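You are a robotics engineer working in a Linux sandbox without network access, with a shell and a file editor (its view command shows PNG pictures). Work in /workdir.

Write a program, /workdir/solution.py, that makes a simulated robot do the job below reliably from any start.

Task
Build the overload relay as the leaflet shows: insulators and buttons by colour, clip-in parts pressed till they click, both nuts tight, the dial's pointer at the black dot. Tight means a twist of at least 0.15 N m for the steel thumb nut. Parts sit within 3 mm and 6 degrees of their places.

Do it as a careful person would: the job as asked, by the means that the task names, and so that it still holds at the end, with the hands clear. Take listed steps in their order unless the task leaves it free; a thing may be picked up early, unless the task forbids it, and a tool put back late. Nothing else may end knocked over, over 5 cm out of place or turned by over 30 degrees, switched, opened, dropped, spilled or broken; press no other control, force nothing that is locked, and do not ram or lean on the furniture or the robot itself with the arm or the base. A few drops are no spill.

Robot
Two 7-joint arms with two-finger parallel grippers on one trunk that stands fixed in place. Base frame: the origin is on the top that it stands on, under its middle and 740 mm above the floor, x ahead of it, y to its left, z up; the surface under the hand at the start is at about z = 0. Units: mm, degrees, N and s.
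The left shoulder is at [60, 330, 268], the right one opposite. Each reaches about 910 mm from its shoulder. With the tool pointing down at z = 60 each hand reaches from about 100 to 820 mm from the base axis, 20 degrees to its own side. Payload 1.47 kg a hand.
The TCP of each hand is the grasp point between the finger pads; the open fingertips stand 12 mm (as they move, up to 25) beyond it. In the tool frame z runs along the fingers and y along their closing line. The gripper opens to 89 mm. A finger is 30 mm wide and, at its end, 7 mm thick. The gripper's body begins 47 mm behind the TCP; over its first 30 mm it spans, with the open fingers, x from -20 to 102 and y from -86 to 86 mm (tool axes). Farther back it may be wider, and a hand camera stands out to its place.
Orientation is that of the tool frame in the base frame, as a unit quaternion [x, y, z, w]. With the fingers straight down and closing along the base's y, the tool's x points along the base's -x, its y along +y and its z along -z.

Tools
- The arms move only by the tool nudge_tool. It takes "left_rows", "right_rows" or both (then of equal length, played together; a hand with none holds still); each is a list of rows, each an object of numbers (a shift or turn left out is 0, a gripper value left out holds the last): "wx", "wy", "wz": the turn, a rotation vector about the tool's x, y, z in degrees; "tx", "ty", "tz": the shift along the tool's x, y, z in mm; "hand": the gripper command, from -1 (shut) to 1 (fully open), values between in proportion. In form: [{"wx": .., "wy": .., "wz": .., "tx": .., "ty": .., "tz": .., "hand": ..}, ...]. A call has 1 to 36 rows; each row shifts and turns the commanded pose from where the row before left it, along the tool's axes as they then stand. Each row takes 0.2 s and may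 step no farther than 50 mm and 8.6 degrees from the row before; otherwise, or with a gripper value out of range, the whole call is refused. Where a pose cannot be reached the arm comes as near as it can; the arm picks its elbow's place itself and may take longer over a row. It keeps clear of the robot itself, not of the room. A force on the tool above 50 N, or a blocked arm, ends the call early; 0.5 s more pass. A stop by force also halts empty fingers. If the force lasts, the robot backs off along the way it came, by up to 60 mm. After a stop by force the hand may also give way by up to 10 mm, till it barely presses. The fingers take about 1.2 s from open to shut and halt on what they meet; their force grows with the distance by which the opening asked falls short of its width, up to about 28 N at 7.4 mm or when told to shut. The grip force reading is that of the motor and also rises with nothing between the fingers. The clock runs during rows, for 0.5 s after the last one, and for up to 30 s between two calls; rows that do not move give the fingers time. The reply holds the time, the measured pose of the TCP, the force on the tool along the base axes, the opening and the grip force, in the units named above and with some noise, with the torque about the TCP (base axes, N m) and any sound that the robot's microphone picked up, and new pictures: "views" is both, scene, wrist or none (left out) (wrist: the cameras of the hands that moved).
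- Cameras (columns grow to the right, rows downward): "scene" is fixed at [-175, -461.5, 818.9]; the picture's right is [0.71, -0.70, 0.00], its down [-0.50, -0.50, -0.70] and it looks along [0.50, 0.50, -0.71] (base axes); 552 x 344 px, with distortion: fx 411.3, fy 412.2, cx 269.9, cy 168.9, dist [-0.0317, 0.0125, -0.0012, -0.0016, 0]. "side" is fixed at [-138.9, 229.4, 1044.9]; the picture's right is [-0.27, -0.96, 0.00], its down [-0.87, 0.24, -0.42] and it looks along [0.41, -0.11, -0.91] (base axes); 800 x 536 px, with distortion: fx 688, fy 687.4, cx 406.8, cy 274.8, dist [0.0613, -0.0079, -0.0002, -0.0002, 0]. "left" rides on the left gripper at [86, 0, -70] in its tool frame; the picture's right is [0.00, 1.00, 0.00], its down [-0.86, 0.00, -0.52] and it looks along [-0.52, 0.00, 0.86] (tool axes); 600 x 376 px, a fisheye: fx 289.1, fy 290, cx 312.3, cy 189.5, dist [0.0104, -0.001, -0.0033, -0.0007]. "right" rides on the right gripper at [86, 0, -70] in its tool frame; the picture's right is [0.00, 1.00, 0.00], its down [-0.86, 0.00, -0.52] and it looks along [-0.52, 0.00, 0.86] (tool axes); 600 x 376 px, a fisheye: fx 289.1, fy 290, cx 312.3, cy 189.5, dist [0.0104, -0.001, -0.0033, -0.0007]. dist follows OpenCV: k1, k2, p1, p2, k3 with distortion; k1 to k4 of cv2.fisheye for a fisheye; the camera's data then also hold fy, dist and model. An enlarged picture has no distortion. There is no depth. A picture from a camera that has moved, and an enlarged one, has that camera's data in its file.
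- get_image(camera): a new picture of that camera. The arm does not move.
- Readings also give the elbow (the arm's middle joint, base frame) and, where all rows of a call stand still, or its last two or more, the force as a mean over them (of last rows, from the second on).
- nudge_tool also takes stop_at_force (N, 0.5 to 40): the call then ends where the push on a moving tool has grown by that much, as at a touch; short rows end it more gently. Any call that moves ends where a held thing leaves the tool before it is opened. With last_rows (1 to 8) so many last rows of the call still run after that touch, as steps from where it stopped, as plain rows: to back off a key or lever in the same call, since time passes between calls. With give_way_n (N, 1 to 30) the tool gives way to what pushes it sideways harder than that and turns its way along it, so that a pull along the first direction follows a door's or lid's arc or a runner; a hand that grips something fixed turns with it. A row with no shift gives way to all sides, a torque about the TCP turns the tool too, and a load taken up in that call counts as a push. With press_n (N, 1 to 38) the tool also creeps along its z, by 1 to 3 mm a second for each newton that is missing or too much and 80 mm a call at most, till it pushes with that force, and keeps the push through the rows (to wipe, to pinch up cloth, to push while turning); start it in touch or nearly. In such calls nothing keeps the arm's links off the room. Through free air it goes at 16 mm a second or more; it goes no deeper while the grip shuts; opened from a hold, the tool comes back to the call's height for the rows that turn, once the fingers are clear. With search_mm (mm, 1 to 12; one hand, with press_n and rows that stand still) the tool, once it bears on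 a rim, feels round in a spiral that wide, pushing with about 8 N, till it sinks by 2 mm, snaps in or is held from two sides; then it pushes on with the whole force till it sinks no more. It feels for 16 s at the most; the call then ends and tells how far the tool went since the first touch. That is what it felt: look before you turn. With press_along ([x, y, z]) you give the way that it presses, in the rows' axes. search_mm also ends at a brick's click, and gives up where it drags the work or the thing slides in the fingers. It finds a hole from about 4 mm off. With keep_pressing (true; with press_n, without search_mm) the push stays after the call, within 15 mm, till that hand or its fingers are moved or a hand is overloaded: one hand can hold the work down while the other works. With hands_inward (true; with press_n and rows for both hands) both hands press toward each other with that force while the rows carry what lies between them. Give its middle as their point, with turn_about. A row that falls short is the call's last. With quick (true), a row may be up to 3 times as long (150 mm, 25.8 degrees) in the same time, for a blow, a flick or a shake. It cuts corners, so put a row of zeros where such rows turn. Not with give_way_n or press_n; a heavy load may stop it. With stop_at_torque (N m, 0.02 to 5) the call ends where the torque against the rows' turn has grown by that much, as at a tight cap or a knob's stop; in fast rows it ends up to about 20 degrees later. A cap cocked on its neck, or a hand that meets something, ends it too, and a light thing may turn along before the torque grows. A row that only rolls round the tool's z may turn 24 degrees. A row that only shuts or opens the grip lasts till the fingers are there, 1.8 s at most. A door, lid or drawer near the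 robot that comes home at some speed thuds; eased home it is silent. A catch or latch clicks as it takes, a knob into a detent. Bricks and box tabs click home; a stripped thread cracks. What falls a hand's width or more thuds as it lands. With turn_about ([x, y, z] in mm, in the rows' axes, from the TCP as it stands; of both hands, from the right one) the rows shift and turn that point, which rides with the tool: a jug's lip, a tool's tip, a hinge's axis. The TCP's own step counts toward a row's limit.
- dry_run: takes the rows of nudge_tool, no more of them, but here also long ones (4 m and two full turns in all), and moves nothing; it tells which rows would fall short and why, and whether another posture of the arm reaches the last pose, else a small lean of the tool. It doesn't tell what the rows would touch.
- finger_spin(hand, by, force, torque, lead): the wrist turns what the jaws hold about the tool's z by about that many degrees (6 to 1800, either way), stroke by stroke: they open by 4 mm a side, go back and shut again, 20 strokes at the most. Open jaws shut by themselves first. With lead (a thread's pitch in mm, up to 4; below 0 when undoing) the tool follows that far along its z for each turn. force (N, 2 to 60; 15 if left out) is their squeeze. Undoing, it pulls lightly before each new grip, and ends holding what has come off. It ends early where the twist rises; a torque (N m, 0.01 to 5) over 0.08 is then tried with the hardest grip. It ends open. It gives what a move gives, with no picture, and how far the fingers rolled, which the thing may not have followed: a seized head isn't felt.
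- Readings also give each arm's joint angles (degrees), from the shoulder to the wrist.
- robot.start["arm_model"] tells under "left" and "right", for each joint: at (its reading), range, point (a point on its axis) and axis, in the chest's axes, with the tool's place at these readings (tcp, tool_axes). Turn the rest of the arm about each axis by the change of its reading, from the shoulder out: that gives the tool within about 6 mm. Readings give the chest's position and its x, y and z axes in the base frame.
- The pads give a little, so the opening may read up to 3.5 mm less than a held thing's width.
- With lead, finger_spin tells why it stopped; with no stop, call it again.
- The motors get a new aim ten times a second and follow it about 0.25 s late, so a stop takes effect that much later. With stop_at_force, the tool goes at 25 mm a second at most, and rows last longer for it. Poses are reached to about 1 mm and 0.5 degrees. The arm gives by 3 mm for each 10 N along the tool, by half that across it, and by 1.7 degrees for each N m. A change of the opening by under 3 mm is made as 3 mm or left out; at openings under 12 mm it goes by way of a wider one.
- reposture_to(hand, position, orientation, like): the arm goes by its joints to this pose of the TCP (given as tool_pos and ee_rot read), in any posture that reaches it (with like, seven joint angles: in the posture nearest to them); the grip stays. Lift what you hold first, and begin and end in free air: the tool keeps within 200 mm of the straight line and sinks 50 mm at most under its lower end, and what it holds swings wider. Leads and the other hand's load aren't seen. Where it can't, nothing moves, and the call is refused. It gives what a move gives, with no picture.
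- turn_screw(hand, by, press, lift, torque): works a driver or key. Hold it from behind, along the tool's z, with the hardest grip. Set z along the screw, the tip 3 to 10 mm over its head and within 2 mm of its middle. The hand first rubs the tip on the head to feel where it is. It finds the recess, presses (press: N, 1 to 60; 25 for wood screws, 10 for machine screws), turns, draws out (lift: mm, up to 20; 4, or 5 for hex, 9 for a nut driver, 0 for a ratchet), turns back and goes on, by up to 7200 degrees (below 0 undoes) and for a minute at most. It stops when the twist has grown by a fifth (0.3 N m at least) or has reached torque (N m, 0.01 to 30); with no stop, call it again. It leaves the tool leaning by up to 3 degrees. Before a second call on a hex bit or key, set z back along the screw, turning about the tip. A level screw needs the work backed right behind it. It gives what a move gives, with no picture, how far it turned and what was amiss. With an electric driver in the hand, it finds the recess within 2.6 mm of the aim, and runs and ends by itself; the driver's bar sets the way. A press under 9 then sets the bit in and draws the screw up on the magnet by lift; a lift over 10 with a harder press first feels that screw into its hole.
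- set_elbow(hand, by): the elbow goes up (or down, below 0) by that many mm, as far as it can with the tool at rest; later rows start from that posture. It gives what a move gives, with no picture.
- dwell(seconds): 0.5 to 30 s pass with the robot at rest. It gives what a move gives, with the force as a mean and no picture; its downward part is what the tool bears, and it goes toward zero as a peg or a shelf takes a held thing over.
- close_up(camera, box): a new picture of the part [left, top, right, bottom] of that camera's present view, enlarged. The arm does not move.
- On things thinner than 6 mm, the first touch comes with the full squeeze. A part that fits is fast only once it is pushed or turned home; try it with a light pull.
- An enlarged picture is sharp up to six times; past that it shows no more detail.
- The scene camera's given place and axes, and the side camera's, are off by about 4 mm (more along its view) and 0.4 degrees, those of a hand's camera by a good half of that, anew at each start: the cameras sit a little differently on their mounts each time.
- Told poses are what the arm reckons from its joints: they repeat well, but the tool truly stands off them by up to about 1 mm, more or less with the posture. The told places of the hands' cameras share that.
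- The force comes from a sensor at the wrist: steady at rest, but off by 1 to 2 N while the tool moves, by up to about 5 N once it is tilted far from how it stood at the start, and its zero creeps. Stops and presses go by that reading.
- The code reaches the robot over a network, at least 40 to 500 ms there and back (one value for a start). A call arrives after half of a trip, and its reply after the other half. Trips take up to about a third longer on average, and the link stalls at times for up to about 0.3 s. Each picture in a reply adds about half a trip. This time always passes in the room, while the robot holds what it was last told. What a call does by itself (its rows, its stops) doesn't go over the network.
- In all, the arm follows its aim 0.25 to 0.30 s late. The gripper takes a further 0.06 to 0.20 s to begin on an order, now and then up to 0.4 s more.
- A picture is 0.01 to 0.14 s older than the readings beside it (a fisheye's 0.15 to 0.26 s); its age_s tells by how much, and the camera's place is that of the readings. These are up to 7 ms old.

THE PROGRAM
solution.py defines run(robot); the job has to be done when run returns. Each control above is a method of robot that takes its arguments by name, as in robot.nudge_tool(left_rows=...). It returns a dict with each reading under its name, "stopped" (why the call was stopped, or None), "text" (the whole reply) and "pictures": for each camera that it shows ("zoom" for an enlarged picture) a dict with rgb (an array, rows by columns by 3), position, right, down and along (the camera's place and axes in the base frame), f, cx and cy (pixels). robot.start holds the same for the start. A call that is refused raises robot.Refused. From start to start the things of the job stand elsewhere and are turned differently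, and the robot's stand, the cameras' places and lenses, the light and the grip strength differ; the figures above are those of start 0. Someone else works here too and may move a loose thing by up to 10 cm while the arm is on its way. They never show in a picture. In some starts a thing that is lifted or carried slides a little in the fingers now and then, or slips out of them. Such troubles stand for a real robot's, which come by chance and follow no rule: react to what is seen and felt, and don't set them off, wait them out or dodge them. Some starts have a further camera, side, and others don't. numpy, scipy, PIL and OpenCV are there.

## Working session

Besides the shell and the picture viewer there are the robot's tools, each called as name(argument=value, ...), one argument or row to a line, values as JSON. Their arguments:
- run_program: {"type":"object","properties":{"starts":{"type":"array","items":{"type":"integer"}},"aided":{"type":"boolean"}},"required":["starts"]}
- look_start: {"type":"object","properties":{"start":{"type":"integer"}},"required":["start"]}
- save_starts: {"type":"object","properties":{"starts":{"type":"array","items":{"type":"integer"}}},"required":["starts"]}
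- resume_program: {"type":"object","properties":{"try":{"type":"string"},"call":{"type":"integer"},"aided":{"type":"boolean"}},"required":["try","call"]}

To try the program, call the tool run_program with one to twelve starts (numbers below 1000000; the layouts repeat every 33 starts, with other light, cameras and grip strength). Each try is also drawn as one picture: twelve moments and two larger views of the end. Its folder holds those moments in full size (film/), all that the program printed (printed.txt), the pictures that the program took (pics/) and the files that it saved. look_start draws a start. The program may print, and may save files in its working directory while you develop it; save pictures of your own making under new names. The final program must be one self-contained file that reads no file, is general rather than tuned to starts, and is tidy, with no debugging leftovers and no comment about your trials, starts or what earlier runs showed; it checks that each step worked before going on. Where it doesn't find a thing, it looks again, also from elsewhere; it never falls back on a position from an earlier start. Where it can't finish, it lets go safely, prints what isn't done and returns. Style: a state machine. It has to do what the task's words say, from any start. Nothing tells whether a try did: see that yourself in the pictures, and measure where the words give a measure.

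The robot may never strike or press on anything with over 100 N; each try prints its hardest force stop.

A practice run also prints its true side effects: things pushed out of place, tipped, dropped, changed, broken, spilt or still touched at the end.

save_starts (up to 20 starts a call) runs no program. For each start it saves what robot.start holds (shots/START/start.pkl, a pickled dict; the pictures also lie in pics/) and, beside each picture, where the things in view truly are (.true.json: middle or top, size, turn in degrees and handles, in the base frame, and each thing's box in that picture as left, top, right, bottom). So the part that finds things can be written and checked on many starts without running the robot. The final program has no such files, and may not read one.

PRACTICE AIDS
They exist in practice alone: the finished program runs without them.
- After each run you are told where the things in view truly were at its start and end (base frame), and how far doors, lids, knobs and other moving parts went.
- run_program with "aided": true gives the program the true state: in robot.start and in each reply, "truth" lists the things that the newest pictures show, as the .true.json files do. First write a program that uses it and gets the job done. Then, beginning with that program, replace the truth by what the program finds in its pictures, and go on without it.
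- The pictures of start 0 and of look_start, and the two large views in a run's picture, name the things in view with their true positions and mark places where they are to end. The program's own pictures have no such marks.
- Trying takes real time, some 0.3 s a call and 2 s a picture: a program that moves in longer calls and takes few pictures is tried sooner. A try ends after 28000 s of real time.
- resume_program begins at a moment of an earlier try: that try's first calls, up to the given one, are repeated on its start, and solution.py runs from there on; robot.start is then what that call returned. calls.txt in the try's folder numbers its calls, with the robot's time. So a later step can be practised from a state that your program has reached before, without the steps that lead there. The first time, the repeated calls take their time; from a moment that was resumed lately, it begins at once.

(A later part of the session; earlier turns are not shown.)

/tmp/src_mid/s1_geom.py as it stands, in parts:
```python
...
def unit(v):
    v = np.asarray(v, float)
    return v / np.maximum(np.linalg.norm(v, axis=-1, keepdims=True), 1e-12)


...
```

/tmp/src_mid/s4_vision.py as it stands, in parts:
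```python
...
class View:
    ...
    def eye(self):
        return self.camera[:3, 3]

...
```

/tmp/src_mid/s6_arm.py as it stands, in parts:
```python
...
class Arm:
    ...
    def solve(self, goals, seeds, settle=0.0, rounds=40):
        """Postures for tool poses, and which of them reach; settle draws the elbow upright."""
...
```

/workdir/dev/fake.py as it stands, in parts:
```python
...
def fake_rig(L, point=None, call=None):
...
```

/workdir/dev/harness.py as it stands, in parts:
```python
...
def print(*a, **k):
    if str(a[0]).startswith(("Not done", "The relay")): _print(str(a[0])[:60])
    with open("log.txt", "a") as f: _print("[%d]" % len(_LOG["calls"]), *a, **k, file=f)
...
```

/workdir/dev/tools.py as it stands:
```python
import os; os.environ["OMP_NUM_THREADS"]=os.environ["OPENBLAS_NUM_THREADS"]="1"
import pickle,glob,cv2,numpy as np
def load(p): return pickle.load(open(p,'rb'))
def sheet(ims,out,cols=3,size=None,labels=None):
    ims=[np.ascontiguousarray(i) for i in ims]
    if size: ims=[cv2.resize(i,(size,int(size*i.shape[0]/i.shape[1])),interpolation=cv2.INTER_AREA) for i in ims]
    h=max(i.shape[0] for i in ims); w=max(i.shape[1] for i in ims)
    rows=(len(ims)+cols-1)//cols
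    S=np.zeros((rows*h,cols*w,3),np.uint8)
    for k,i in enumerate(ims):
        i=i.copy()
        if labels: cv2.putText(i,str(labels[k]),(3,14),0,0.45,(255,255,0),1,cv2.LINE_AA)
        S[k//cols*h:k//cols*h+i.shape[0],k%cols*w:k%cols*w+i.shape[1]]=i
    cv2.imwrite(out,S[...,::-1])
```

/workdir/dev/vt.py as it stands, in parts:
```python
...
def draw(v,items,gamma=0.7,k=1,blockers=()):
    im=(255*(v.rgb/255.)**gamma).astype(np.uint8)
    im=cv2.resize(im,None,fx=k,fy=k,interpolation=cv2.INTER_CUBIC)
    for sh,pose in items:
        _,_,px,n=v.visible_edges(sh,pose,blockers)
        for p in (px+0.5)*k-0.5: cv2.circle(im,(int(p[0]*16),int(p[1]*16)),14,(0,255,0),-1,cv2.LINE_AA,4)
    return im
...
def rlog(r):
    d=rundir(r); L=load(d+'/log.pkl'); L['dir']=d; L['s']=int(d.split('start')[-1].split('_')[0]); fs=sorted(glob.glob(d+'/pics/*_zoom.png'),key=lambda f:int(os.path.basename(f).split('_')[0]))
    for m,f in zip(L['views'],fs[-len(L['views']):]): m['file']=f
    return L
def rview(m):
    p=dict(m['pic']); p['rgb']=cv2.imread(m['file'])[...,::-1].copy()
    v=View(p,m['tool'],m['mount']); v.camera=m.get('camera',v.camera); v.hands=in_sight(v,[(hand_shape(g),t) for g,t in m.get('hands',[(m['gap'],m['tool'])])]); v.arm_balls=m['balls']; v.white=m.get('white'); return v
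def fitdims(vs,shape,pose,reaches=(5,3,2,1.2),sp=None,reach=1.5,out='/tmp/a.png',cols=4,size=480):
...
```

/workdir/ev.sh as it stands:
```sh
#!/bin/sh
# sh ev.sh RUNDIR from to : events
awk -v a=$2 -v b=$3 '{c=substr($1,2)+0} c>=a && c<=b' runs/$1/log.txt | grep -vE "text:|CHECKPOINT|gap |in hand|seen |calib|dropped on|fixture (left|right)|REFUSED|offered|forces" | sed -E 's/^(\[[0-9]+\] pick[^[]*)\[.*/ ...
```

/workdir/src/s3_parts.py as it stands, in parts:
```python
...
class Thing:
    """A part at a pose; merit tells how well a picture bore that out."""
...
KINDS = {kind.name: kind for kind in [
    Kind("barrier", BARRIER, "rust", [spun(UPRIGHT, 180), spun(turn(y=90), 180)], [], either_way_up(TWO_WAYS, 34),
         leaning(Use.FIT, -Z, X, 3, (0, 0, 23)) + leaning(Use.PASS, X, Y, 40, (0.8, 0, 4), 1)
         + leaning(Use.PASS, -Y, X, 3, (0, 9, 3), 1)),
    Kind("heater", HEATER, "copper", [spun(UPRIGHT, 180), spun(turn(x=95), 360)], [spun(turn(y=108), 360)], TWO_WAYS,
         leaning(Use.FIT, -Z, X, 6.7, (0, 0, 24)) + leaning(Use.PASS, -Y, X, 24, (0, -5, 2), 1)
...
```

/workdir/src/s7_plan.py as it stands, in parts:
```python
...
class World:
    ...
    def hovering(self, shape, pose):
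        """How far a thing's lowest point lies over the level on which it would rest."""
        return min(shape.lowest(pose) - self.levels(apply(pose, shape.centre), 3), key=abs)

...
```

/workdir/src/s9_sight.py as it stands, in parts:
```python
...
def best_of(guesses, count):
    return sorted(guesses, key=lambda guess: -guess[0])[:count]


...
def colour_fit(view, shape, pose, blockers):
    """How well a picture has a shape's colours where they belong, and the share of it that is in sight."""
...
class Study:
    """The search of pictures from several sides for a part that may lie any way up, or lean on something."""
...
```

```bash
cd /workdir && for s in 1 28 29 30; do grep -E "calib (left|right)" runs/031_start$s/log.txt; grep studied runs/031_start$s/log.txt | awk '{printf "%s ", $NF}' | cut -c1-420; echo; done; for d in runs/028_* runs/029_*; do grep -E "calib (left|right)" $d/log.txt | sed -E 's/^\[[0-9]+\] calib //; s/ +/ /g' | tr '\n' ' '; echo; done
```

```text
[20] calib left [-0.75 -0.6   0.58  0.06  0.18  0.15] [308.28 -72.42  -6.53] [ -0.01  -0.09 -88.03]
[35] calib right [-0.49 -0.72 -8.28  0.03  0.07  0.27] [307.25 -73.12  -5.96] [ -0.16  -0.13 -87.94]
-3.1 -2.8 -3.1 -2.9 -3.0 -2.9 -3.0 -3.0 -2.7 -3.0 -3.0 -2.9 -3.0 -3.0 -2.9 -2.9 -1.0 -2.9 -0.8 -0.6 -1.1 0.1 -0.3 -0.2 0.2 1.0 -1.0 -0.9 -1.0 -0.5 -1.1 -0.7 -1.4 -0.9 -1.0 -0.1 -0.3 -1.0 -0.9 -1.1 -1.1 -1.0 0.3 -1.0 -0.1 0.0 -1.1 0.1 -1.1 -1.1 -1.1 0.3 -1.1 -1.0 -2.2 -0.3 -0.7 -2.0 -1.1 -0.9 -1.1 -2.2 -1.2 -0.2 0.8 -0.9 3.9 -0.6 -0.3 -0.3 0.1 -0.0 

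[20] calib left [-0.75  0.81  2.41  0.25 -0.13 -0.14] [288.17 -52.38  -4.1 ] [  0.11  -0.12 -96.55]
[35] calib right [ 0.47  2.18 -5.45  0.06 -0.06 -0.06] [287.46 -51.2   -4.97] [  0.13   0.04 -96.4 ]
1.8 1.9 1.5 1.7 1.5 -2.8 -0.0 -0.6 0.6 1.2 -2.8 -0.4 0.4 0.5 1.0 -0.4 0.4 7.0 1.1 0.5 0.8 -0.6 -0.4 -5.8 -0.8 -0.3 0.9 0.4 -0.7 -1.1 -1.1 -3.7 -0.2 -0.3 0.1 -0.3 0.8 -0.2 0.4 0.8 -0.3 

[20] calib left [-1.89  2.91  3.29 -0.05 -0.01 -0.05] [301.28  40.82  -2.9 ] [  0.01  -0.03 -83.93]
[35] calib right [-0.98  2.24 -5.06  0.18 -0.06  0.06] [300.7   38.98  -2.48] [ -0.14  -0.15 -83.94]
-3.4 -3.5 -3.1 -2.9 -3.3 -2.9 -3.1 -3.0 -2.9 -3.2 -3.0 -3.0 -3.1 -3.1 -3.0 -3.0 -0.4 -3.1 17.4 -0.7 8.4 0.6 -3.1 -1.1 -0.5 -0.7 12.4 -0.6 -0.5 -0.5 -0.6 0.4 0.5 0.3 -0.0 0.4 10.2 10.6 -0.1 0.3 0.6 -0.7 0.6 -3.1 -10.0 0.4 -1.3 4.7 -0.2 0.5 -0.5 0.7 0.3 -5.9 -5.8 -12.3 -5.0 0.4 0.1 0.3 0.5 -0.6 0.1 -0.7 0.6 0.8 -0.5 0.6 0.9 -0.9 0.2 0.9 -0.8 0.4 -3.0 -0.6 0.4 0.4 -0.8 4.7 -0.9 0.4 0.3 -0.6 -0.3 0.5 -0.5 

[20] calib left [-1.65 -0.67 -1.78 -0.25  0.21  0.16] [290.4  -10.1   -0.57] [  0.04   0.14 -92.44]
[35] calib right [-0.33 -0.94 -1.15  0.06  0.08  0.15] [291.3  -11.03  -1.76] [ -0.03  -0.01 -92.35]
0.7 -2.7 -2.8 0.6 0.7 1.1 5.8 0.6 3.6 3.7 3.2 0.7 3.0 2.8 0.4 0.4 3.8 3.3 0.8 0.7 0.4 0.4 0.5 0.8 3.0 0.7 0.6 0.7 0.3 0.8 0.6 1.1 -0.6 0.0 -0.1 0.4 -0.1 0.3 -0.2 0.3 16.8 0.5 5.7 0.9 0.9 0.4 0.8 -2.4 20.3 -0.3 1.1 0.3 0.2 0.6 0.4 5.2 0.8 0.6 0.4 1.6 0.1 29.8 -0.0 7.2 -0.1 -0.2 

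left [-0.7 2.28 -1.24 0.15 0.04 -0.15] [ 238.51 -162.33 -9.09] [ 0.01 0.09 -86.65] right [-4.57 0.08 -0.2 -0.18 0.15 -0.15] [ 239.38 -161.85 -9.96] [ 0.06 0.08 -86.65] 
left [-0.3 1.55 0.99 -0.05 0.15 0.14] [231.55 4.53 -0.49] [ -0.05 0.07 -95.8 ] right [-0.38 1.08 -2.29 0.24 -0.48 0.03] [231.85 4.77 -0.64] [ 0.05 -0.01 -95.76] 
left [ 1. -0.91 -2.64 -0.01 0.08 -0. ] [327.35 13.14 -7.92] [ -0.07 0.06 -90.99] right [ 1.06 2.07 -4.18 -0.03 0.17 0.19] [327.27 12.77 -8.66] [ -0.04 0.15 -91.07] 
left [-3.24 -0.87 4.21 0.12 -0.22 -0.01] [320.28 38.12 -6.36] [ -0.02 -0.09 -84.25] right [-3.92 1.25 2.27 0.03 -0.13 0.17] [320.21 37.75 -6.97] [ -0.03 -0.08 -84.31] 
left [ 0.05 0.52 -4.83 0.02 0.13 0.2 ] [327.76 59.63 -2.87] [ -0. -0.03 -85.8 ] right [-2.41 -0.65 0.06 0.25 -0.12 -0.2 ] [328.33 59.45 -3.29] [ 0.05 -0.01 -85.78] 
left [ 0.76 -1.91 -1.07 0.05 0.08 0.08] [297.74 164.75 -2.19] [ 0.03 0.03 -85.46] right [ 1.92 1.24 -4.89 -0.13 -0.03 0.07] [297.75 164.23 -1.35] [ -0.05 0.03 -85.55] 
left [ 0.68 1.9 -3.54 0.14 -0.19 0.05] [248.23 -22.23 -10.25] [ -0.02 0.04 -92.57] right [-1.4 -0.11 -1.46 -0.02 -0.02 -0.21] [248.93 -22.74 -10.1 ] [ 0.02 -0.1 -92.59] 
left [ 3.38 0.96 -4.56 -0.12 0.19 -0.11] [318.63 116.96 -2.76] [ -0.03 0.01 -94.77] right [-2.39 1.91 -4.01 -0.16 0.08 0.19] [318.31 117.42 -0.7 ] [ -0.02 -0.02 -94.74] 
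left [-1.56 1.01 5.11 0.2 0.01 -0.12] [314.04 66.17 -7.55] [ -0.12 0.05 -95.75] right [ 0.21 -0.29 -1.09 -0.07 0.14 -0. ] [314.07 66.72 -6.85] [ 0. 0.02 -95.74] 
left [ 1.2 -1.32 5.98 0.13 0.09 0.32] [303.73 -47.08 -2.12] [ 0.03 0.02 -83.4 ] right [ 0.06 -0.94 3.47 -0.01 0.11 0.08] [303.28 -46.68 -2.7 ] [ -0.01 0.04 -83.38] 
left [ 2.18 -1.23 -1.23 -0.15 -0.17 -0.06] [ 314.24 -104.07 -1.02] [ -0.02 0.16 -94.59] right [-4.83 0.77 5.04 -0.06 0.19 0.12] [ 314.74 -105.2 -1.48] [ -0.05 0.09 -94.86] 
left [ 0.41 -0.81 0.68 0.07 -0. -0.03] [289.14 127.84 -7.13] [ -0.07 -0.05 -89.12] right [-2.85 -1.13 4.04 0.03 0.03 0.04] [289.34 128.48 -5.93] [ -0.05 0.02 -89.03] 
left [ 1.9 0.71 1.1 0.03 -0.07 -0.35] [296.66 -58.16 -5.03] [ -0.04 0.02 -83.49] right [-1.74 2.46 1.41 0.08 0.31 0.08] [297.05 -58.58 -6.02] [ -0.19 -0.03 -83.41] 
left [ 1.91 0.12 -2.22 -0.09 -0.1 -0.01] [319.4 -2.44 -1.21] [ -0.05 -0.01 -89.13] right [-0.79 -1.65 -0.4 0.05 0.12 0.18] [319.47 -2.06 -1.56] [ 0.01 -0.02 -88.99] 
left [-0.25 -1.5 2.58 -0.09 -0.13 0.2 ] [299.01 -45.37 -1.77] [ -0.07 -0.01 -84.27] right [-3.48 3.43 -1.59 0.2 0.07 0.24] [299.19 -45.12 -2.25] [ -0.05 -0. -84.25] 
left [ 1.84 1.05 -0.96 0.07 -0.01 0.16] [305.66 75.17 -5.67] [ -0.01 0.05 -94.36] right [ 2.57 -2.63 -4.51 -0.05 -0.04 0.05] [305.45 74.77 -6.37] [ -0.02 0.08 -94.35] 
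left [-1. 0.4 -2.51 -0.02 -0.26 -0.22] [269.28 88.42 -0.28] [ 0.03 0.05 -88.38] right [ 1.08 0.5 -2.58 -0.04 -0.08 -0.14] [269.23 88.38 -0.69] [ 0.05 -0.05 -88.49] 
left [-0.24 -0.73 -3.09 0.19 0.03 -0.22] [ 268.92 -132.93 -2.15] [ -0.01 0.08 -49.35] right [-2.43 -0.69 0.9 -0.01 0.07 -0.02] [ 269.18 -133.04 -0.92] [ 0.04 0.03 -49.42] 
left [-0.21 0.79 3.33 0.07 -0.15 -0.19] [314.61 -78.98 -3.06] [ -0.01 0.05 -94.27] right [-1.92 0.64 -0.96 -0.1 -0.29 -0.06] [314.73 -79.27 -3.63] [ 0.01 -0.03 -94.31] 
left [ 1.61 0.27 -5.37 -0.17 0.06 0.01] [317.61 -6.35 -0.74] [ 0.08 -0.05 -96.29] right [-1.47 0.25 0.91 -0.14 0.04 -0.01] [317.38 -6.58 -0.97] [ 0.03 -0.03 -96.33] 
left [ 1.07 0.25 -3.58 0.06 -0.04 -0.34] [314.86 -7.03 -4.1 ] [ -0.12 -0.01 -90.42] right [-0.98 0.9 -0.99 -0.2 0.03 0.02] [315.13 -7.49 -3.86] [ -0.12 -0.07 -90.45] 
left [-1.31 -1.05 4.41 -0.05 0.08 0.23] [302.13 39.34 -5.91] [ 0.05 -0.02 -83.73] right [-3.03 -0.47 -3.06 0.15 0.11 0.14] [301.9 39.23 -5.32] [ 0.03 -0.03 -83.63] 
left [ 1.08 -0.45 2.61 -0.14 0.14 0.17] [301.73 37.75 -3. ] [ 0.03 0.04 -86.02] right [-0.58 2.68 -1.86 0.15 -0.2 0. ] [301.74 37.63 -2.7 ] [ -0.01 0.01 -86.04] 
right [ 0.26 0.83 -3.62 0.13 -0.04 0.13] [262.51 -18.49 -9.28] [ -0.07 0.02 -89.43] left [-1.6 -0.35 -2.29 0.05 -0.14 0.18] [262.61 -17.53 -8.78] [ 0. 0.02 -89.43] 
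```

```bash
cd /workdir/dev && cat pic.py; python - <<'EOF'
from vt import *
ims=[];lab=[]
for run,calls in (('031_start1',(121,132)),('031_start28',(0,140))):
    L=rlog('/workdir/runs/'+run)
    ms=[m for m in L['views'] if m['by']=='study' and calls[0]<=m['call']<=calls[1] or m['call']==calls[0]][:4]
    ims+=[draw(rview(m),[]) for m in ms]; lab+=[m['call'] for m in ms]
sheet(ims,'/tmp/a.png',4,450,lab)
EOF
```

```text
from vt import *
import sys
L=rlog(sys.argv[1] if sys.argv[1].isdigit() else '/workdir/runs/'+sys.argv[1]); ims=[];lab=[]
size=400
for a in sys.argv[2:]:
    if a.startswith('s'): size=int(a[1:]); continue
    lo,hi=map(int,(a.split('-')*2)[:2])
    for m in L['views']:
        if lo<=m['call']<=hi:
            v=rview(m); ims.append(draw(v,[(KINDS[n].shape if n in KINDS else FIXTURE,p) for n,p,*_ in m.get('fits',[])[-1:]])); lab.append('%d %s'%(m['call'],m['by']))
sheet(ims,'/tmp/a.png',min(len(ims),1600//size),size,lab)
```

View /tmp/a.png

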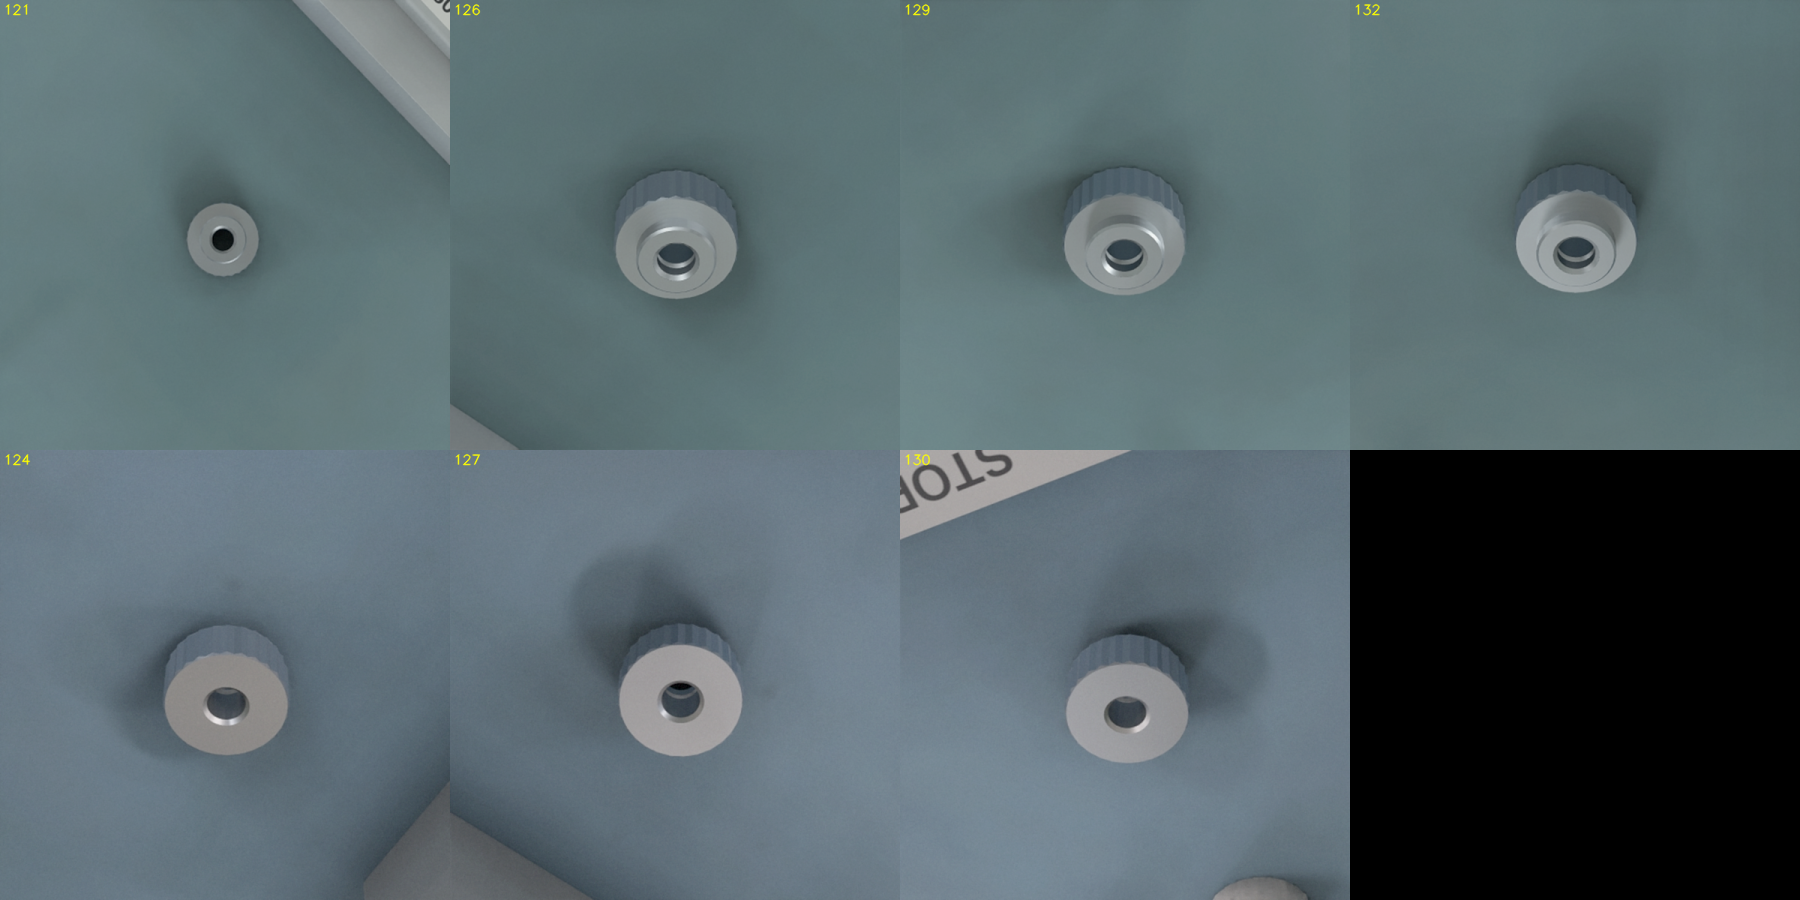

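```bash
cd /workdir/dev && cat > studies.py <<'EOF'
from vt import *
from fake import fake_rig
import re
def studies(run='031'):
    out=[]
    for d in sorted(glob.glob('/workdir/runs/%s_*'%run)):
        L=rlog(d); last=0
        for l in open(d+'/log.txt'):
            m=re.match(r'\[(\d+)\] +studied ([a-z ]+) \[(.*?)\] \[(.*?)\] (\S+) (\S+) (\S+)',l)
            if m:
                c=int(m[1]); vs=[v for v in L['views'] if v['by']=='study' and last<v['call']<=c][-3:]; last=c
                out.append(dict(L=L,id='%d:%d'%(L['s'],c),name=m[2],centre=np.array(m[3].split(),float),up=np.array(m[4].split(),float),merit=float(m[5]),tilt=float(m[6]),hover=float(m[7]),views=vs))
    return out
def world_of(S):
    rig,scout=fake_rig(S['L']); W=rig.world
    vs=[rview(dict(m,**{})) for m in [{k:v for k,v in m.items() if k!='camera'} for m in S['views']]]
    rays=unit([v.rays(v.size/2) for v in vs]); A=np.eye(3)-rays[:,:,None]*rays[:,None]
    place=np.linalg.solve(A.sum(0),(A@np.array([v.eye for v in vs])[...,None]).sum(0))[:,0]
    W.things=[Thing(KINDS[n],p) for n,p in S['views'][0]['things']]
    own=[t for t in W.things if t.name==S['name'] and np.linalg.norm(t.centre-place)<6]
    W.things=[t for t in W.things if t not in own]
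    return W,vs,(own[0].centre if own else place),own
if __name__=='__main__':
    A=studies(); print(len(A))
    keep=[]
    for S in A:
        if not any(K['name']==S['name'] and K['L'] is S['L'] and np.linalg.norm(K['centre']-S['centre'])<4 and abs(K['up'][2]-S['up'][2])<.3 for K in keep): keep.append(S)
    print(len(keep))
    ims=[];lab=[]
    for S in keep:
        if S['name'] in ('thumb nut','dial','red button','blue button') and not (S['up'][2]>.99 and S['merit']>.85 and abs(S['hover'])<2):
            ims.append(draw(rview(S['views'][0]),[])[100:500,100:500]); lab.append('%s %s %.1f m%.2f h%.0f'%(S['id'],S['name'][:4],S['up'][2],S['merit'],S['hover']))
    print(len(ims)); sheet(ims[:63],'/tmp/a.png',9,215,lab); sheet(ims[63:],'/tmp/b.png',9,215,lab[63:])
EOF
python studies.py; grep -n "def sheet" -A14 tools.py
```

```text
266
134
67
4:def sheet(ims,out,cols=3,size=None,labels=None):
5-    ims=[np.ascontiguousarray(i) for i in ims]
6-    if size: ims=[cv2.resize(i,(size,int(size*i.shape[0]/i.shape[1])),interpolation=cv2.INTER_AREA) for i in ims]
7-    h=max(i.shape[0] for i in ims); w=max(i.shape[1] for i in ims)
8-    rows=(len(ims)+cols-1)//cols
9-    S=np.zeros((rows*h,cols*w,3),np.uint8)
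10-    for k,i in enumerate(ims):
11-        i=i.copy()
12-        if labels: cv2.putText(i,str(labels[k]),(3,14),0,0.45,(255,255,0),1,cv2.LINE_AA)
13-        S[k//cols*h:k//cols*h+i.shape[0],k%cols*w:k%cols*w+i.shape[1]]=i
14-    cv2.imwrite(out,S[...,::-1])
```

View /tmp/a.png

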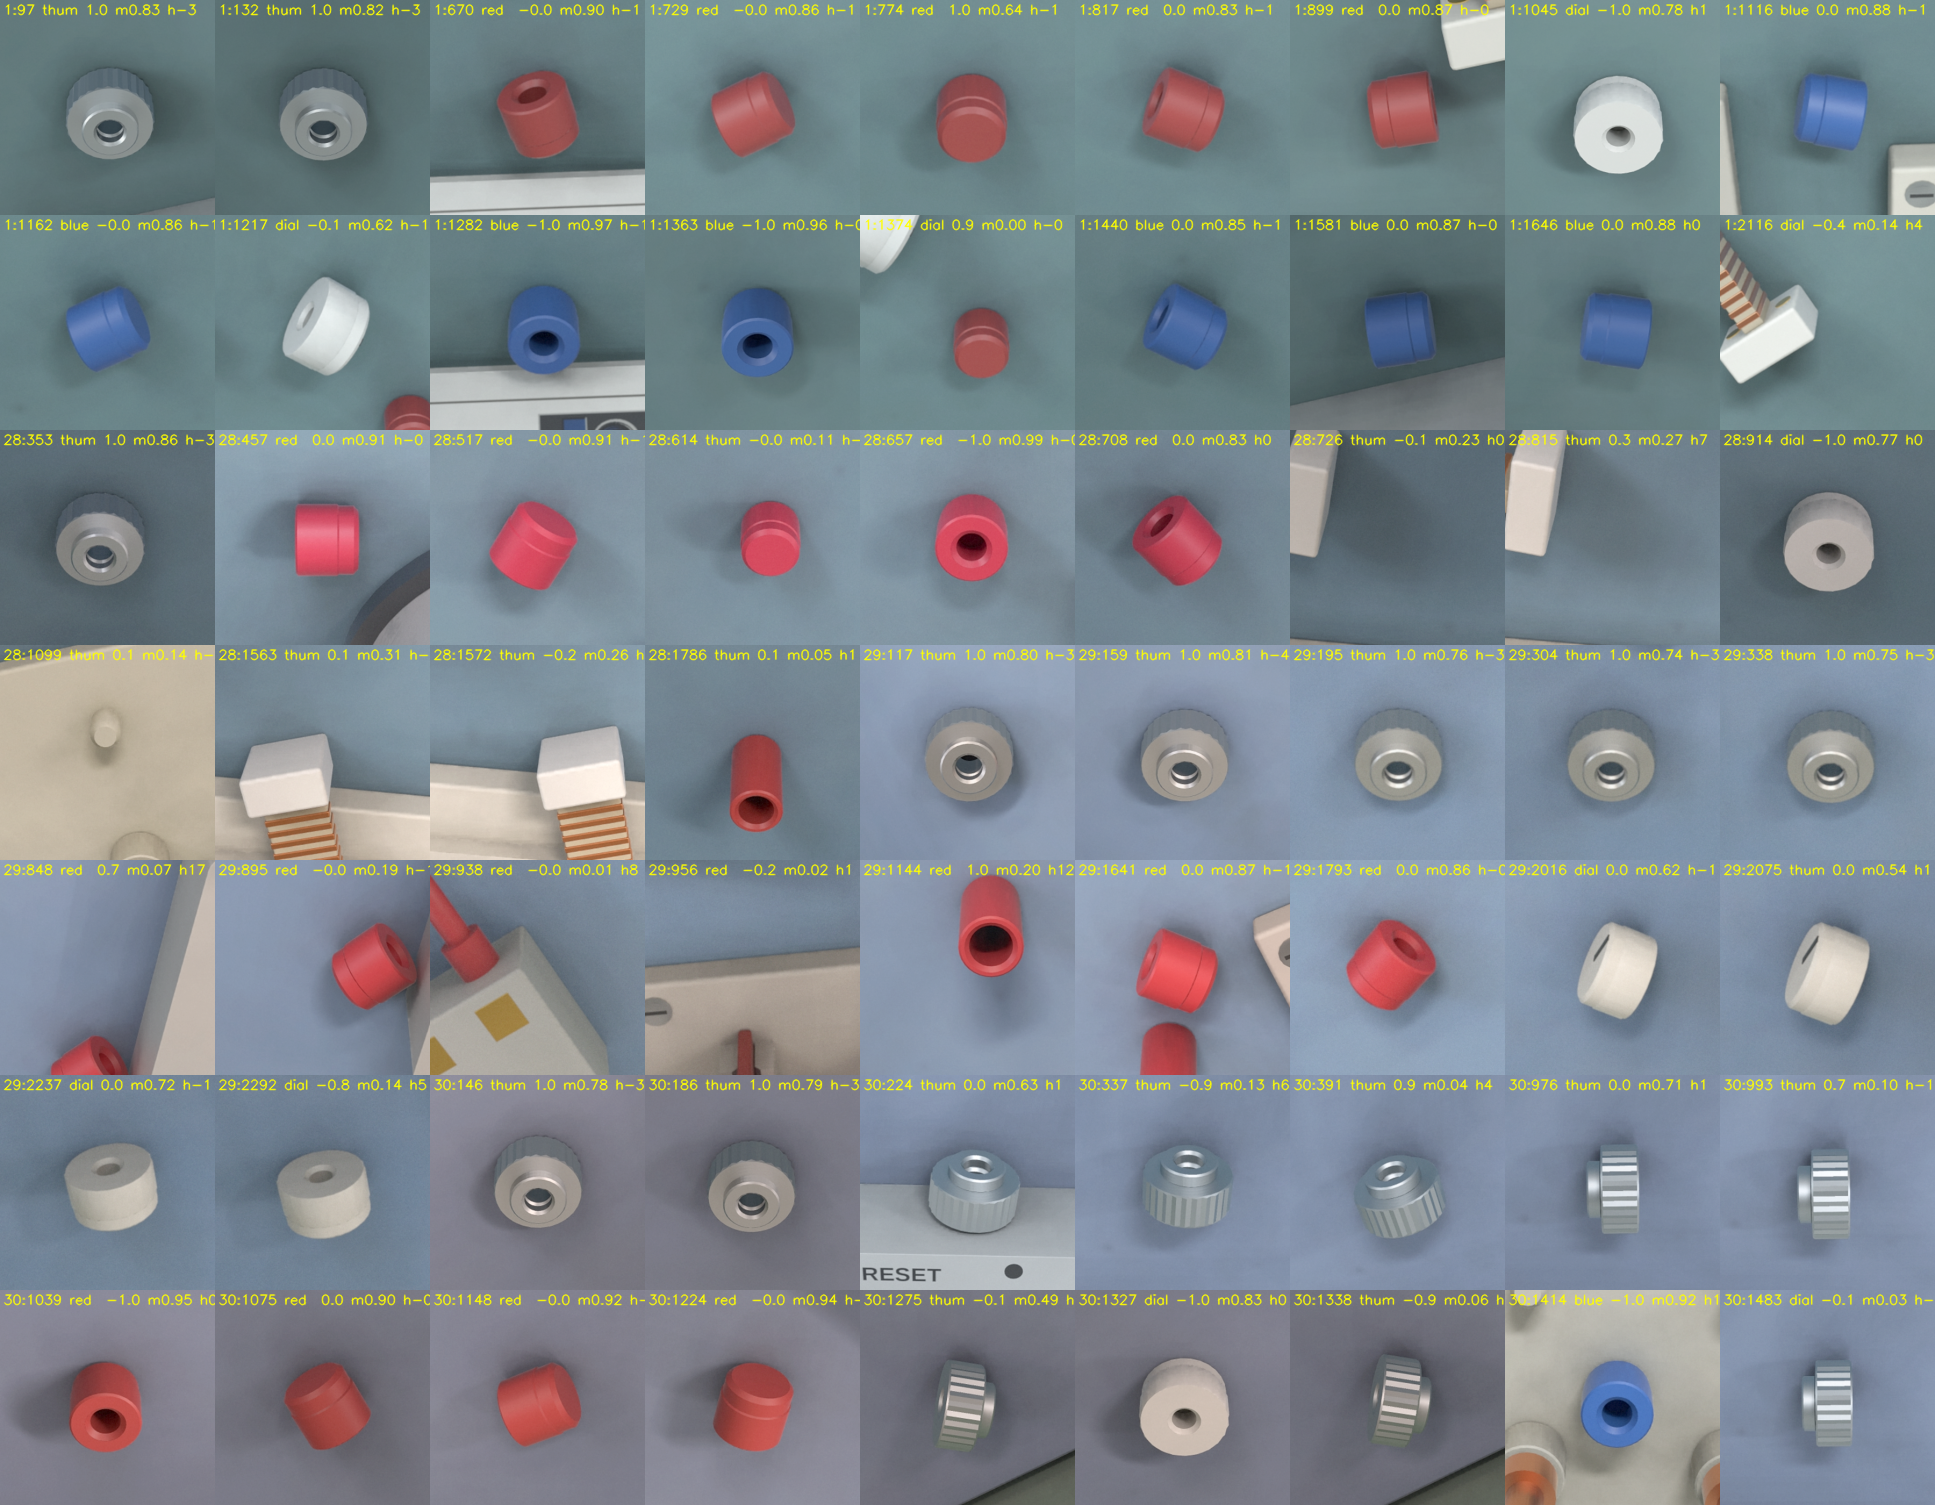

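```bash
cd /workdir/dev && python - <<'EOF'
from studies import *
A={S['id']:S for S in studies()}
def go(id,kind,att,shape=None):
    W,vs,place,own=world_of(A[id]); k=KINDS[kind]; st=Study(vs,W,k,place)
    g=best_of(map(st.rate,k.attitudes[att]),1)[0]
    sh=shape or k.shape
    pose=fitdims(vs,sh,g[1],(2.5,1.5,1,.6),out=None,reach=0.9)
    print(id,pose[2,:3].round(2),W.hovering(sh,pose).round(1),[np.round(colour_fit(v,sh,pose,[]),2) for v in vs]); return [draw(v,[(sh,pose)],k=2)[350:850,350:850] for v in vs]
ims=go('1:132','thumb nut',2)+go('30:976','thumb nut',1)+go('29:2237','dial',1)+go('1:1045','dial',2)
sheet(ims,'/tmp/a.png',6,320)
EOF
cd ..; sh ev.sh 031_start1 650 1120 | grep -v doubted
```

```text
agree 0.64083797
0 cyl steel size [21.31] z [ 2.7  11.75] at [ 0.   -0.01] n 334 good 0.75
1 cyl steel size [13.07] z [-0.71  2.7 ] at [ 0.01 -0.02] n 121 good 0.80
6 cyl hole size [6.71] z [ 0.   -0.01] at [-0.01 -0.01] n 60 good 0.87
1:132 [-0.  0. -1.] -0.2 [array([0.91, 1.  ]), array([0.91, 1.  ]), array([0.96, 1.  ])]
agree 0.7299449
0 cyl steel size [21.3] z [ 2.84 11.96] at [ 0.01 -0.  ] n 286 good 0.66
1 cyl steel size [11.56] z [-0.29  2.7 ] at [-0.06  0.21] n 64 good 0.32
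2 cyl None size [6.53] z [11.3  11.22] at [0.01 0.04] n 20 good 0.75
6 cyl hole size [6.55] z [0. 0.] at [0.05 0.02] n 20 good 0.70
30:976 [-0.  1.  0.] 1.0 [array([1., 1.]), array([0.62, 1.  ]), array([0.21, 1.  ])]
agree 0.6925694
0 cyl white size [23.1] z [-0.19  9.  ] at [ 0.   -0.07] n 186 good 0.50
1 cyl white size [22.44] z [ 9.   11.05] at [0.06 0.27] n 108 good 0.64
2 cyl white size [20.81] z [11.   12.02] at [ 0.02 -0.07] n 103 good 0.79
3 box black size [2.93 9.11] z [12.2  11.88] at [0.41 5.65] n 22 good 0.22
4 cyl None size [5.78] z [0.9  0.35] at [-0.13 -0.35] n 18 good 0.83
29:2237 [-0.  1.  0.] -0.6 [array([0.96, 1.  ]), array([0.98, 1.  ]), array([1., 1.])]
agree 0.58384764
0 cyl white size [22.32] z [-0.67  9.  ] at [-0.02 -0.01] n 254 good 0.69
1 cyl white size [22.39] z [ 9.   11.38] at [-0.01  0.01] n 96 good 1.00
4 cyl None size [6.23] z [0.9  0.46] at [-0.01 -0.01] n 54 good 1.00
1:1045 [-0. -0. -1.] 0.6 [array([0.95, 1.  ]), array([0.99, 1.  ]), array([0.93, 1.  ])]
[658] found red button [ 485. -176.9 1.5] [-0. 1. -0.] 0.86
[670] studied red button [ 485.7 -177. 0.5] [ 0.18 0.98 -0. ] 0.9 4.6 -1.0
[674] found heater [ 410.9 -139.5 3.2] [ 0.01 1. -0.09] 0.91
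[675] found yellow insulator [ 194.1 -322.2 6. ] [ 0. -0. 1.] 0.76
[678] found dial [ 288.7 -459.7 0.2] [-0. 0. 1.] 0.75
[678] found thumb nut [ 380.7 -390.2 0.1] [-0.01 0.01 -1. ] 0.55
[679] found red insulator [ 120.3 -225.5 6. ] [-0. -0.01 1. ] 0.81
[691] studied thumb nut [ 380.1 -391.6 -2.8] [-0. 0. 1.] 0.82 0.1 -2.9
[691] pick red button left MOVE 14.8 7.2 28.8 
[711] set down [ 396. -236. 2.] -0.8094585187055259 [58. 53. 1. 71. -1. 57. -1.]
[719] found red button [ 391. -232.4 1.5] [-0. 1. 0.] 0.78
[729] studied red button [ 391.2 -232.2 0.7] [-0.05 1. -0.02] 0.86 2.8 -0.8
[729] pick red button right TIP 14.9 0.0 28.9 
[754] set down [ 391. -233. -2.] -1.8655924458555937 [-32. 46. -1. 153. -81. -62. -22.]
[763] found red button [ 388.6 -236.6 0.6] [-0. -0. 1.] 0.68
[774] studied red button [ 390.1 -235.5 -0.1] [ 0. -0.01 1. ] 0.64 0.5 -0.6
[779] found dial [ 289.6 -459.1 0.2] [0. 0. 1.] 0.79
[781] pick red button left FIT 14.9 0.0 28.9 
[793] REACHED AIM red button setbacks 3
[794] DROP red button [ 388. -230. 79.] 12 [1. 5. 0.]
[803] found red button [ 376.4 -231.8 1.5] [ 0. 1. -0.01] 0.87
[817] studied red button [ 376.2 -231.8 0.4] [0. 1. 0.01] 0.83 0.5 -1.1
[817] pick red button left TIP 14.9 0.0 28.9 
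[835] set down [ 390. -228. -2.] -2.2746419669444293 [ 80. 57. -1. 104. 61. -48. -19.]
[844] found red button [ 388.2 -229. 0.6] [0. 0. 1.] 0.69
[856] studied red button [ 388.7 -228.3 0.7] [-0. -0. 1.] 0.9 0.3 0.1
[856] pick red button left FIT 14.9 0.0 28.9 
[872] REACHED AIM red button setbacks 2
[873] DROP red button [ 392. -220. 73.] 16 [-13. -16. 0.]
[883] found red button [ 451.6 -157. 1.5] [ 0. 1. -0.01] 0.9
[899] studied red button [ 450.6 -156.1 1.1] [-0.01 1. 0. ] 0.87 0.8 -0.3
[899] pick red button left TIP 14.9 0.0 28.9 
[921] set down [ 390. -229. -2.] -2.460276306277379 [ 79. 57. -1. 104. 60. -48. -19.]
[930] found red button [ 385.3 -228.7 0.6] [-0. 0. 1.] 0.67
[945] studied red button [ 386.9 -227.9 0.3] [-0.01 -0. 1. ] 0.64 0.4 -0.2
[950] found dial [ 289.6 -458.6 0.2] [ 0. -0. 1.] 0.82
[951] pick red button left FIT 14.9 0.0 28.9 
[958] PICK: the red button is not where it was
[966] found red button [ 387.2 -228.1 0.6] [0. 0. 1.] 0.68
[981] studied red button [ 385.8 -228. 0.8] [-0.01 0. 1. ] 0.9 0.3 0.2
[981] pick red button left FIT 14.9 0.0 28.9 
[997] REACHED AIM red button setbacks 3
[1002] set down [ 393. -230. -5.] -1.2359475553413617 [58. 49. 2. 79. -2. 51. 16.]
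[1004] pick dial right FIT 22.9 0.0 36.9 
[1019] REACHED AIM dial setbacks 0
[1020] DROP dial [ 283. -460. 114.] 20 [-27. 1. 0.]
[1029] found dial [ 120.2 -548.6 -0.2] [ 0.02 -0.01 -1. ] 0.89
[1045] studied dial [ 122. -547.5 0.9] [-0.01 0.06 -1. ] 0.78 3.3 1.0
[1045] pick dial right TIP 22.9 0.7 36.9 
[1060] SET_DOWN: there is no room to set the dial down
[1061] SET_DOWN: there is no room to set the dial down
[1062] SET_DOWN: there is no room to set the dial down
[1063] SET_DOWN: there is no room to set the dial down
[1064] SET_DOWN: there is no room to set the dial down
[1065] SET_DOWN: there is no room to set the dial down
[1066] SET_DOWN: there is no room to set the dial down
[1067] SET_DOWN: there is no room to set the dial down
[1068] SET_DOWN: there is no room to set the dial down
[1069] SET_DOWN: there is no room to set the dial down
[1070] SET_DOWN: there is no room to set the dial down
[1071] SET_DOWN: there is no room to set the dial down
[1072] SET_DOWN: there is no room to set the dial down
[1073] SET_DOWN: there is no room to set the dial down
[1074] SET_DOWN: there is no room to set the dial down
[1075] SET_DOWN: there is no room to set the dial down
[1076] Not done: dial
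[1076] pick blue button left FIT 14.9 0.0 28.9 
[1093] REACHED AIM blue button setbacks 0
[1094] DROP blue button [ 173. -250. 121.] 37 [-17. 19. 0.]
[1105] found blue button [ 220.1 -180.9 1.5] [ 0. 1. -0.] 0.91
[1116] studied blue button [ 220. -180.7 0.4] [-0.23 0.97 0.02] 0.88 2.1 -1.0
```

View /tmp/a.png

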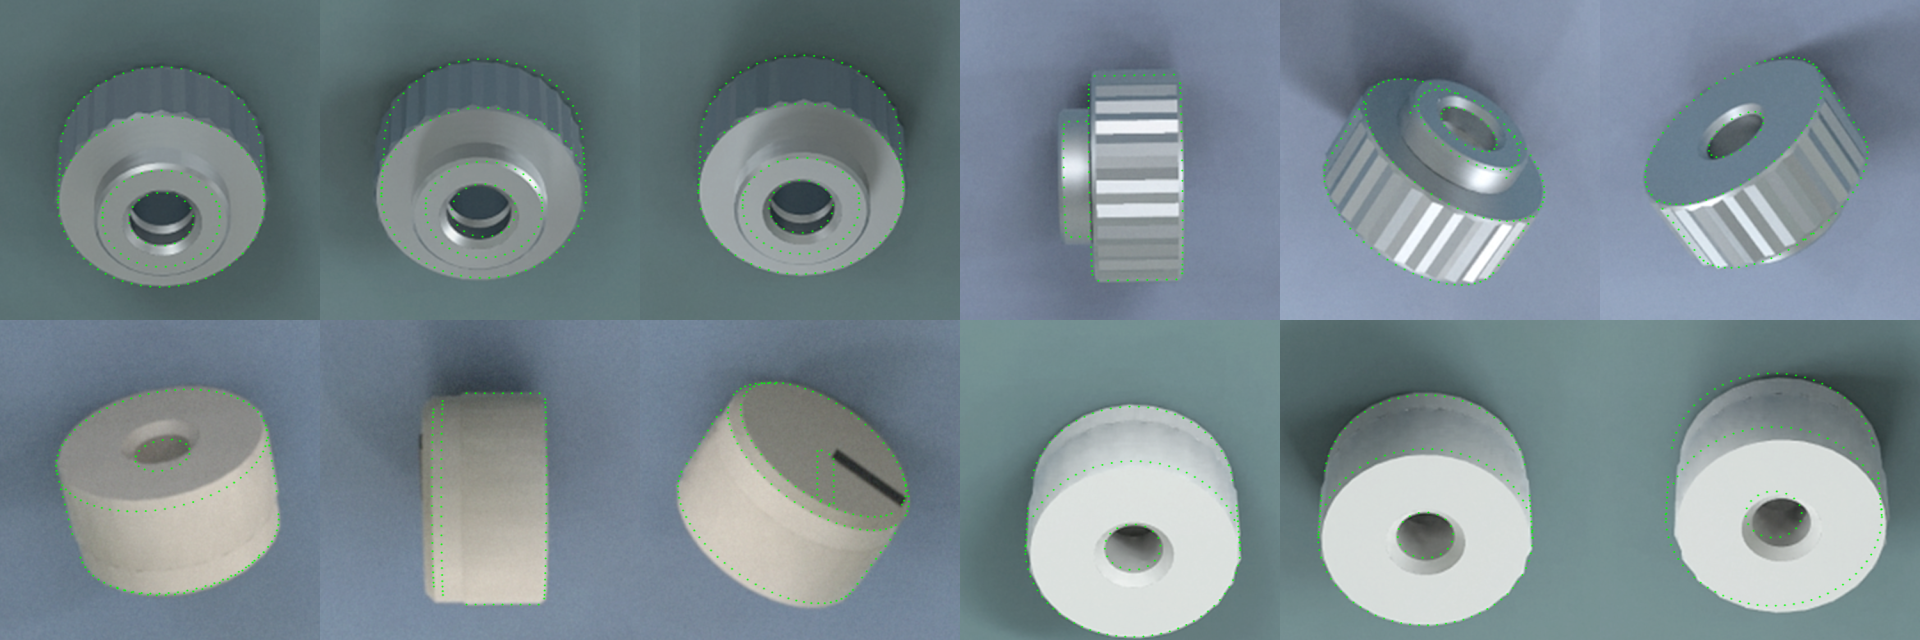

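```bash
cd /workdir && for s in 1 28 29 30; do echo "== $s"; sh ev.sh 031_start$s 0 2400 | grep -E "^\[[0-9]+\] ([A-Z_]+:|Not done|REACHED|pick .* (TIP|MOVE))" | sed -E 's/REACHED AIM/OK/; s/setbacks //; s/(TIP|MOVE) [0-9.]+ ([0-9.]+).*/\1 \2/' | awk '{k=$0; sub(/^[^ ]+ /,"",k); if(k==p){n++}else{if(p!="")printf "%s%s; ", f, (n>1?" x" n:""); f=$0;p=k;n=1}} END{print f}' | sed -E 's/pick //g; s/ (left|right)//g'; done
```

```text
== 1
[74] OK thumb nut 0; [97] thumb nut MOVE 6.0 x12; [632] Not done: thumb nut; [645] OK red button 0; [691] red button MOVE 7.2; [729] red button TIP 0.0; [793] OK red button 3; [817] red button TIP 0.0; [872] OK red button 2; [899] red button TIP 0.0; [958] PICK: the red button is not where it was; [997] OK red button 3; [1019] OK dial 0; [1045] dial TIP 0.7; [1060] SET_DOWN: there is no room to set the dial down x16; [1076] Not done: dial; [1093] OK blue button 0; [1123] blue button MOVE 6.0; [1171] blue button TIP 0.0; [1256] OK blue button 3; [1311] blue button MOVE 7.6; [1396] blue button TIP 0.7; [1473] blue button TIP 0.0; [1560] OK blue button 4; [1608] blue button MOVE 6.0; [1673] blue button TIP 0.0; [1756] OK blue button 3; [1781] OK copper pin 0; [1846] OK copper pin 1; [1942] PICK: the fingers did not close on the copper pin; [2021] OK copper pin 2; [2048] OK barrier 0; [2133] OK barrier 1 x2; [2233] OK heater 0; [2311] OK heater 1
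== 28
[142] OK thumb nut 1; [223] OK thumb nut 2; [263] OK thumb nut 1; [366] OK thumb nut 2; [396] OK thumb nut 1; [419] OK red button 0; [469] red button MOVE 14.0; [522] red button TIP 0.0; [579] PICK: the red button is not where it was; [633] OK red button 4; [665] red button TIP 0.7; [726] red button TIP 0.0; [831] OK red button 3; [871] OK red button 1; [892] OK dial 0; [920] dial TIP 0.7; [934] SET_DOWN: there is no room to set the dial down x16; [950] Not done: dial; [954] PICK: the blue button is not where it was; [955] SET_DOWN: there is no room to set the dial down x16; [971] Not done: blue button; [989] OK copper pin 0; [1054] PICK: the hand met something on its way; [1099] copper pin MOVE 6.0; [1180] OK copper pin 3; [1252] OK copper pin 1; [1280] OK barrier 0; [1347] OK barrier 1 x2; [1459] OK heater 0; [1527] OK heater 1; [1576] heater MOVE 6.0; [1696] OK heater 2; [1743] OK contact block 0; [1795] contact block MOVE 6.0; [1869] OK contact block 2; [1960] OK contact block 1; [1988] OK yellow insulator 0; [2048] OK yellow insulator 1
== 29
[77] thumb nut MOVE 8.0; [94] PICK: the hand was stopped on its way; [117] thumb nut MOVE 6.0 x2; [195] thumb nut MOVE 6.0 x2; [285] PICK: the thumb nut is not where it was; [304] thumb nut MOVE 6.0 x11; [672] Not done: thumb nut; [686] OK red button 0; [745] OK red button 1; [1020] SEARCH: no red button is to be seen x2; [1434] red button TIP 0.0; [1534] red button MOVE 6.0; [1538] PICK: the red button is not where it was; [1609] OK red button 16; [1733] red button MOVE 8.4; [1870] red button TIP 0.0; [1960] OK red button 3; [1984] OK dial 0; [2043] dial TIP 0.0; [2050] PICK: the dial is not where it was; [2089] dial TIP 0.0; [2095] PICK: the dial is not where it was; [2137] dial TIP 0.0; [2144] PICK: the dial is not where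 it was; [2185] dial MOVE 6.0; [2250] dial TIP 0.0; [2257] PICK: the dial is not where it was; [2314] dial TIP 0.0; [2321] PICK: the dial is not where it was; [2378] dial TIP 0.0; [2388] PICK: the hand was stopped on its way
== 30
[60] thumb nut MOVE 8.0; [120] OK thumb nut 1; [198] OK thumb nut 2; [242] OK thumb nut 1; [347] thumb nut TIP 0.0; [353] PICK: the thumb nut is not where it was; [391] thumb nut TIP 0.0; [397] PICK: the thumb nut is not where it was; [445] thumb nut TIP 0.0; [449] PICK: the thumb nut is not where it was; [501] thumb nut TIP 0.0; [505] PICK: the thumb nut is not where it was; [549] thumb nut TIP 0.0; [555] PICK: the thumb nut is not where it was; [600] thumb nut TIP 0.0; [606] PICK: the thumb nut is not where it was; [656] thumb nut TIP 0.0; [660] PICK: the thumb nut is not where it was; [704] thumb nut TIP 0.0; [708] PICK: the thumb nut is not where it was; [735] thumb nut TIP 0.0; [739] PICK: the thumb nut is not where it was; [785] thumb nut TIP 0.0; [789] PICK: the thumb nut is not where it was; [833] thumb nut TIP 0.0; [837] PICK: the thumb nut is not where it was; [883] thumb nut TIP 0.0; [889] PICK: the thumb nut is not where it was; [934] thumb nut MOVE 6.0; [951] SET_DOWN: the hand fell short; [993] thumb nut TIP 0.0; [997] PICK: the thumb nut is not where it was; [999] Not done: thumb nut; [1014] OK red button 0; [1042] red button TIP 0.7; [1078] red button TIP 0.0; [1128] OK red button 3; [1151] red button TIP 0.0; [1205] OK red button 2; [1227] red button TIP 0.0; [1287] OK red button 2; [1306] OK dial 0; [1342] dial TIP 0.7; [1354] SET_DOWN: there is no room to set the dial down x16; [1372] Not done: dial; [1385] OK blue button 0; [1424] blue button TIP 0.7; [1430] PICK: the blue button is not where it was; [1493] blue button TIP 0.7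; [1564] blue button TIP 0.0; [1627] OK blue button 4; [1656] blue button TIP 0.0; [1721] OK blue button 2; [1768] blue button MOVE 7.2; [1775] PICK: the blue button is not where it was; [1860] blue button TIP 0.0; [1927] OK blue button 4; [1948] OK copper pin 0; [2025] OK copper pin 1 x2; [2093] OK barrier 0; [2127] OK barrier 1; [2174] PICK: the fingers did not close on the barrier; [2239] OK barrier 2; [2290] OK heater 0; [2364] OK heater 1
```

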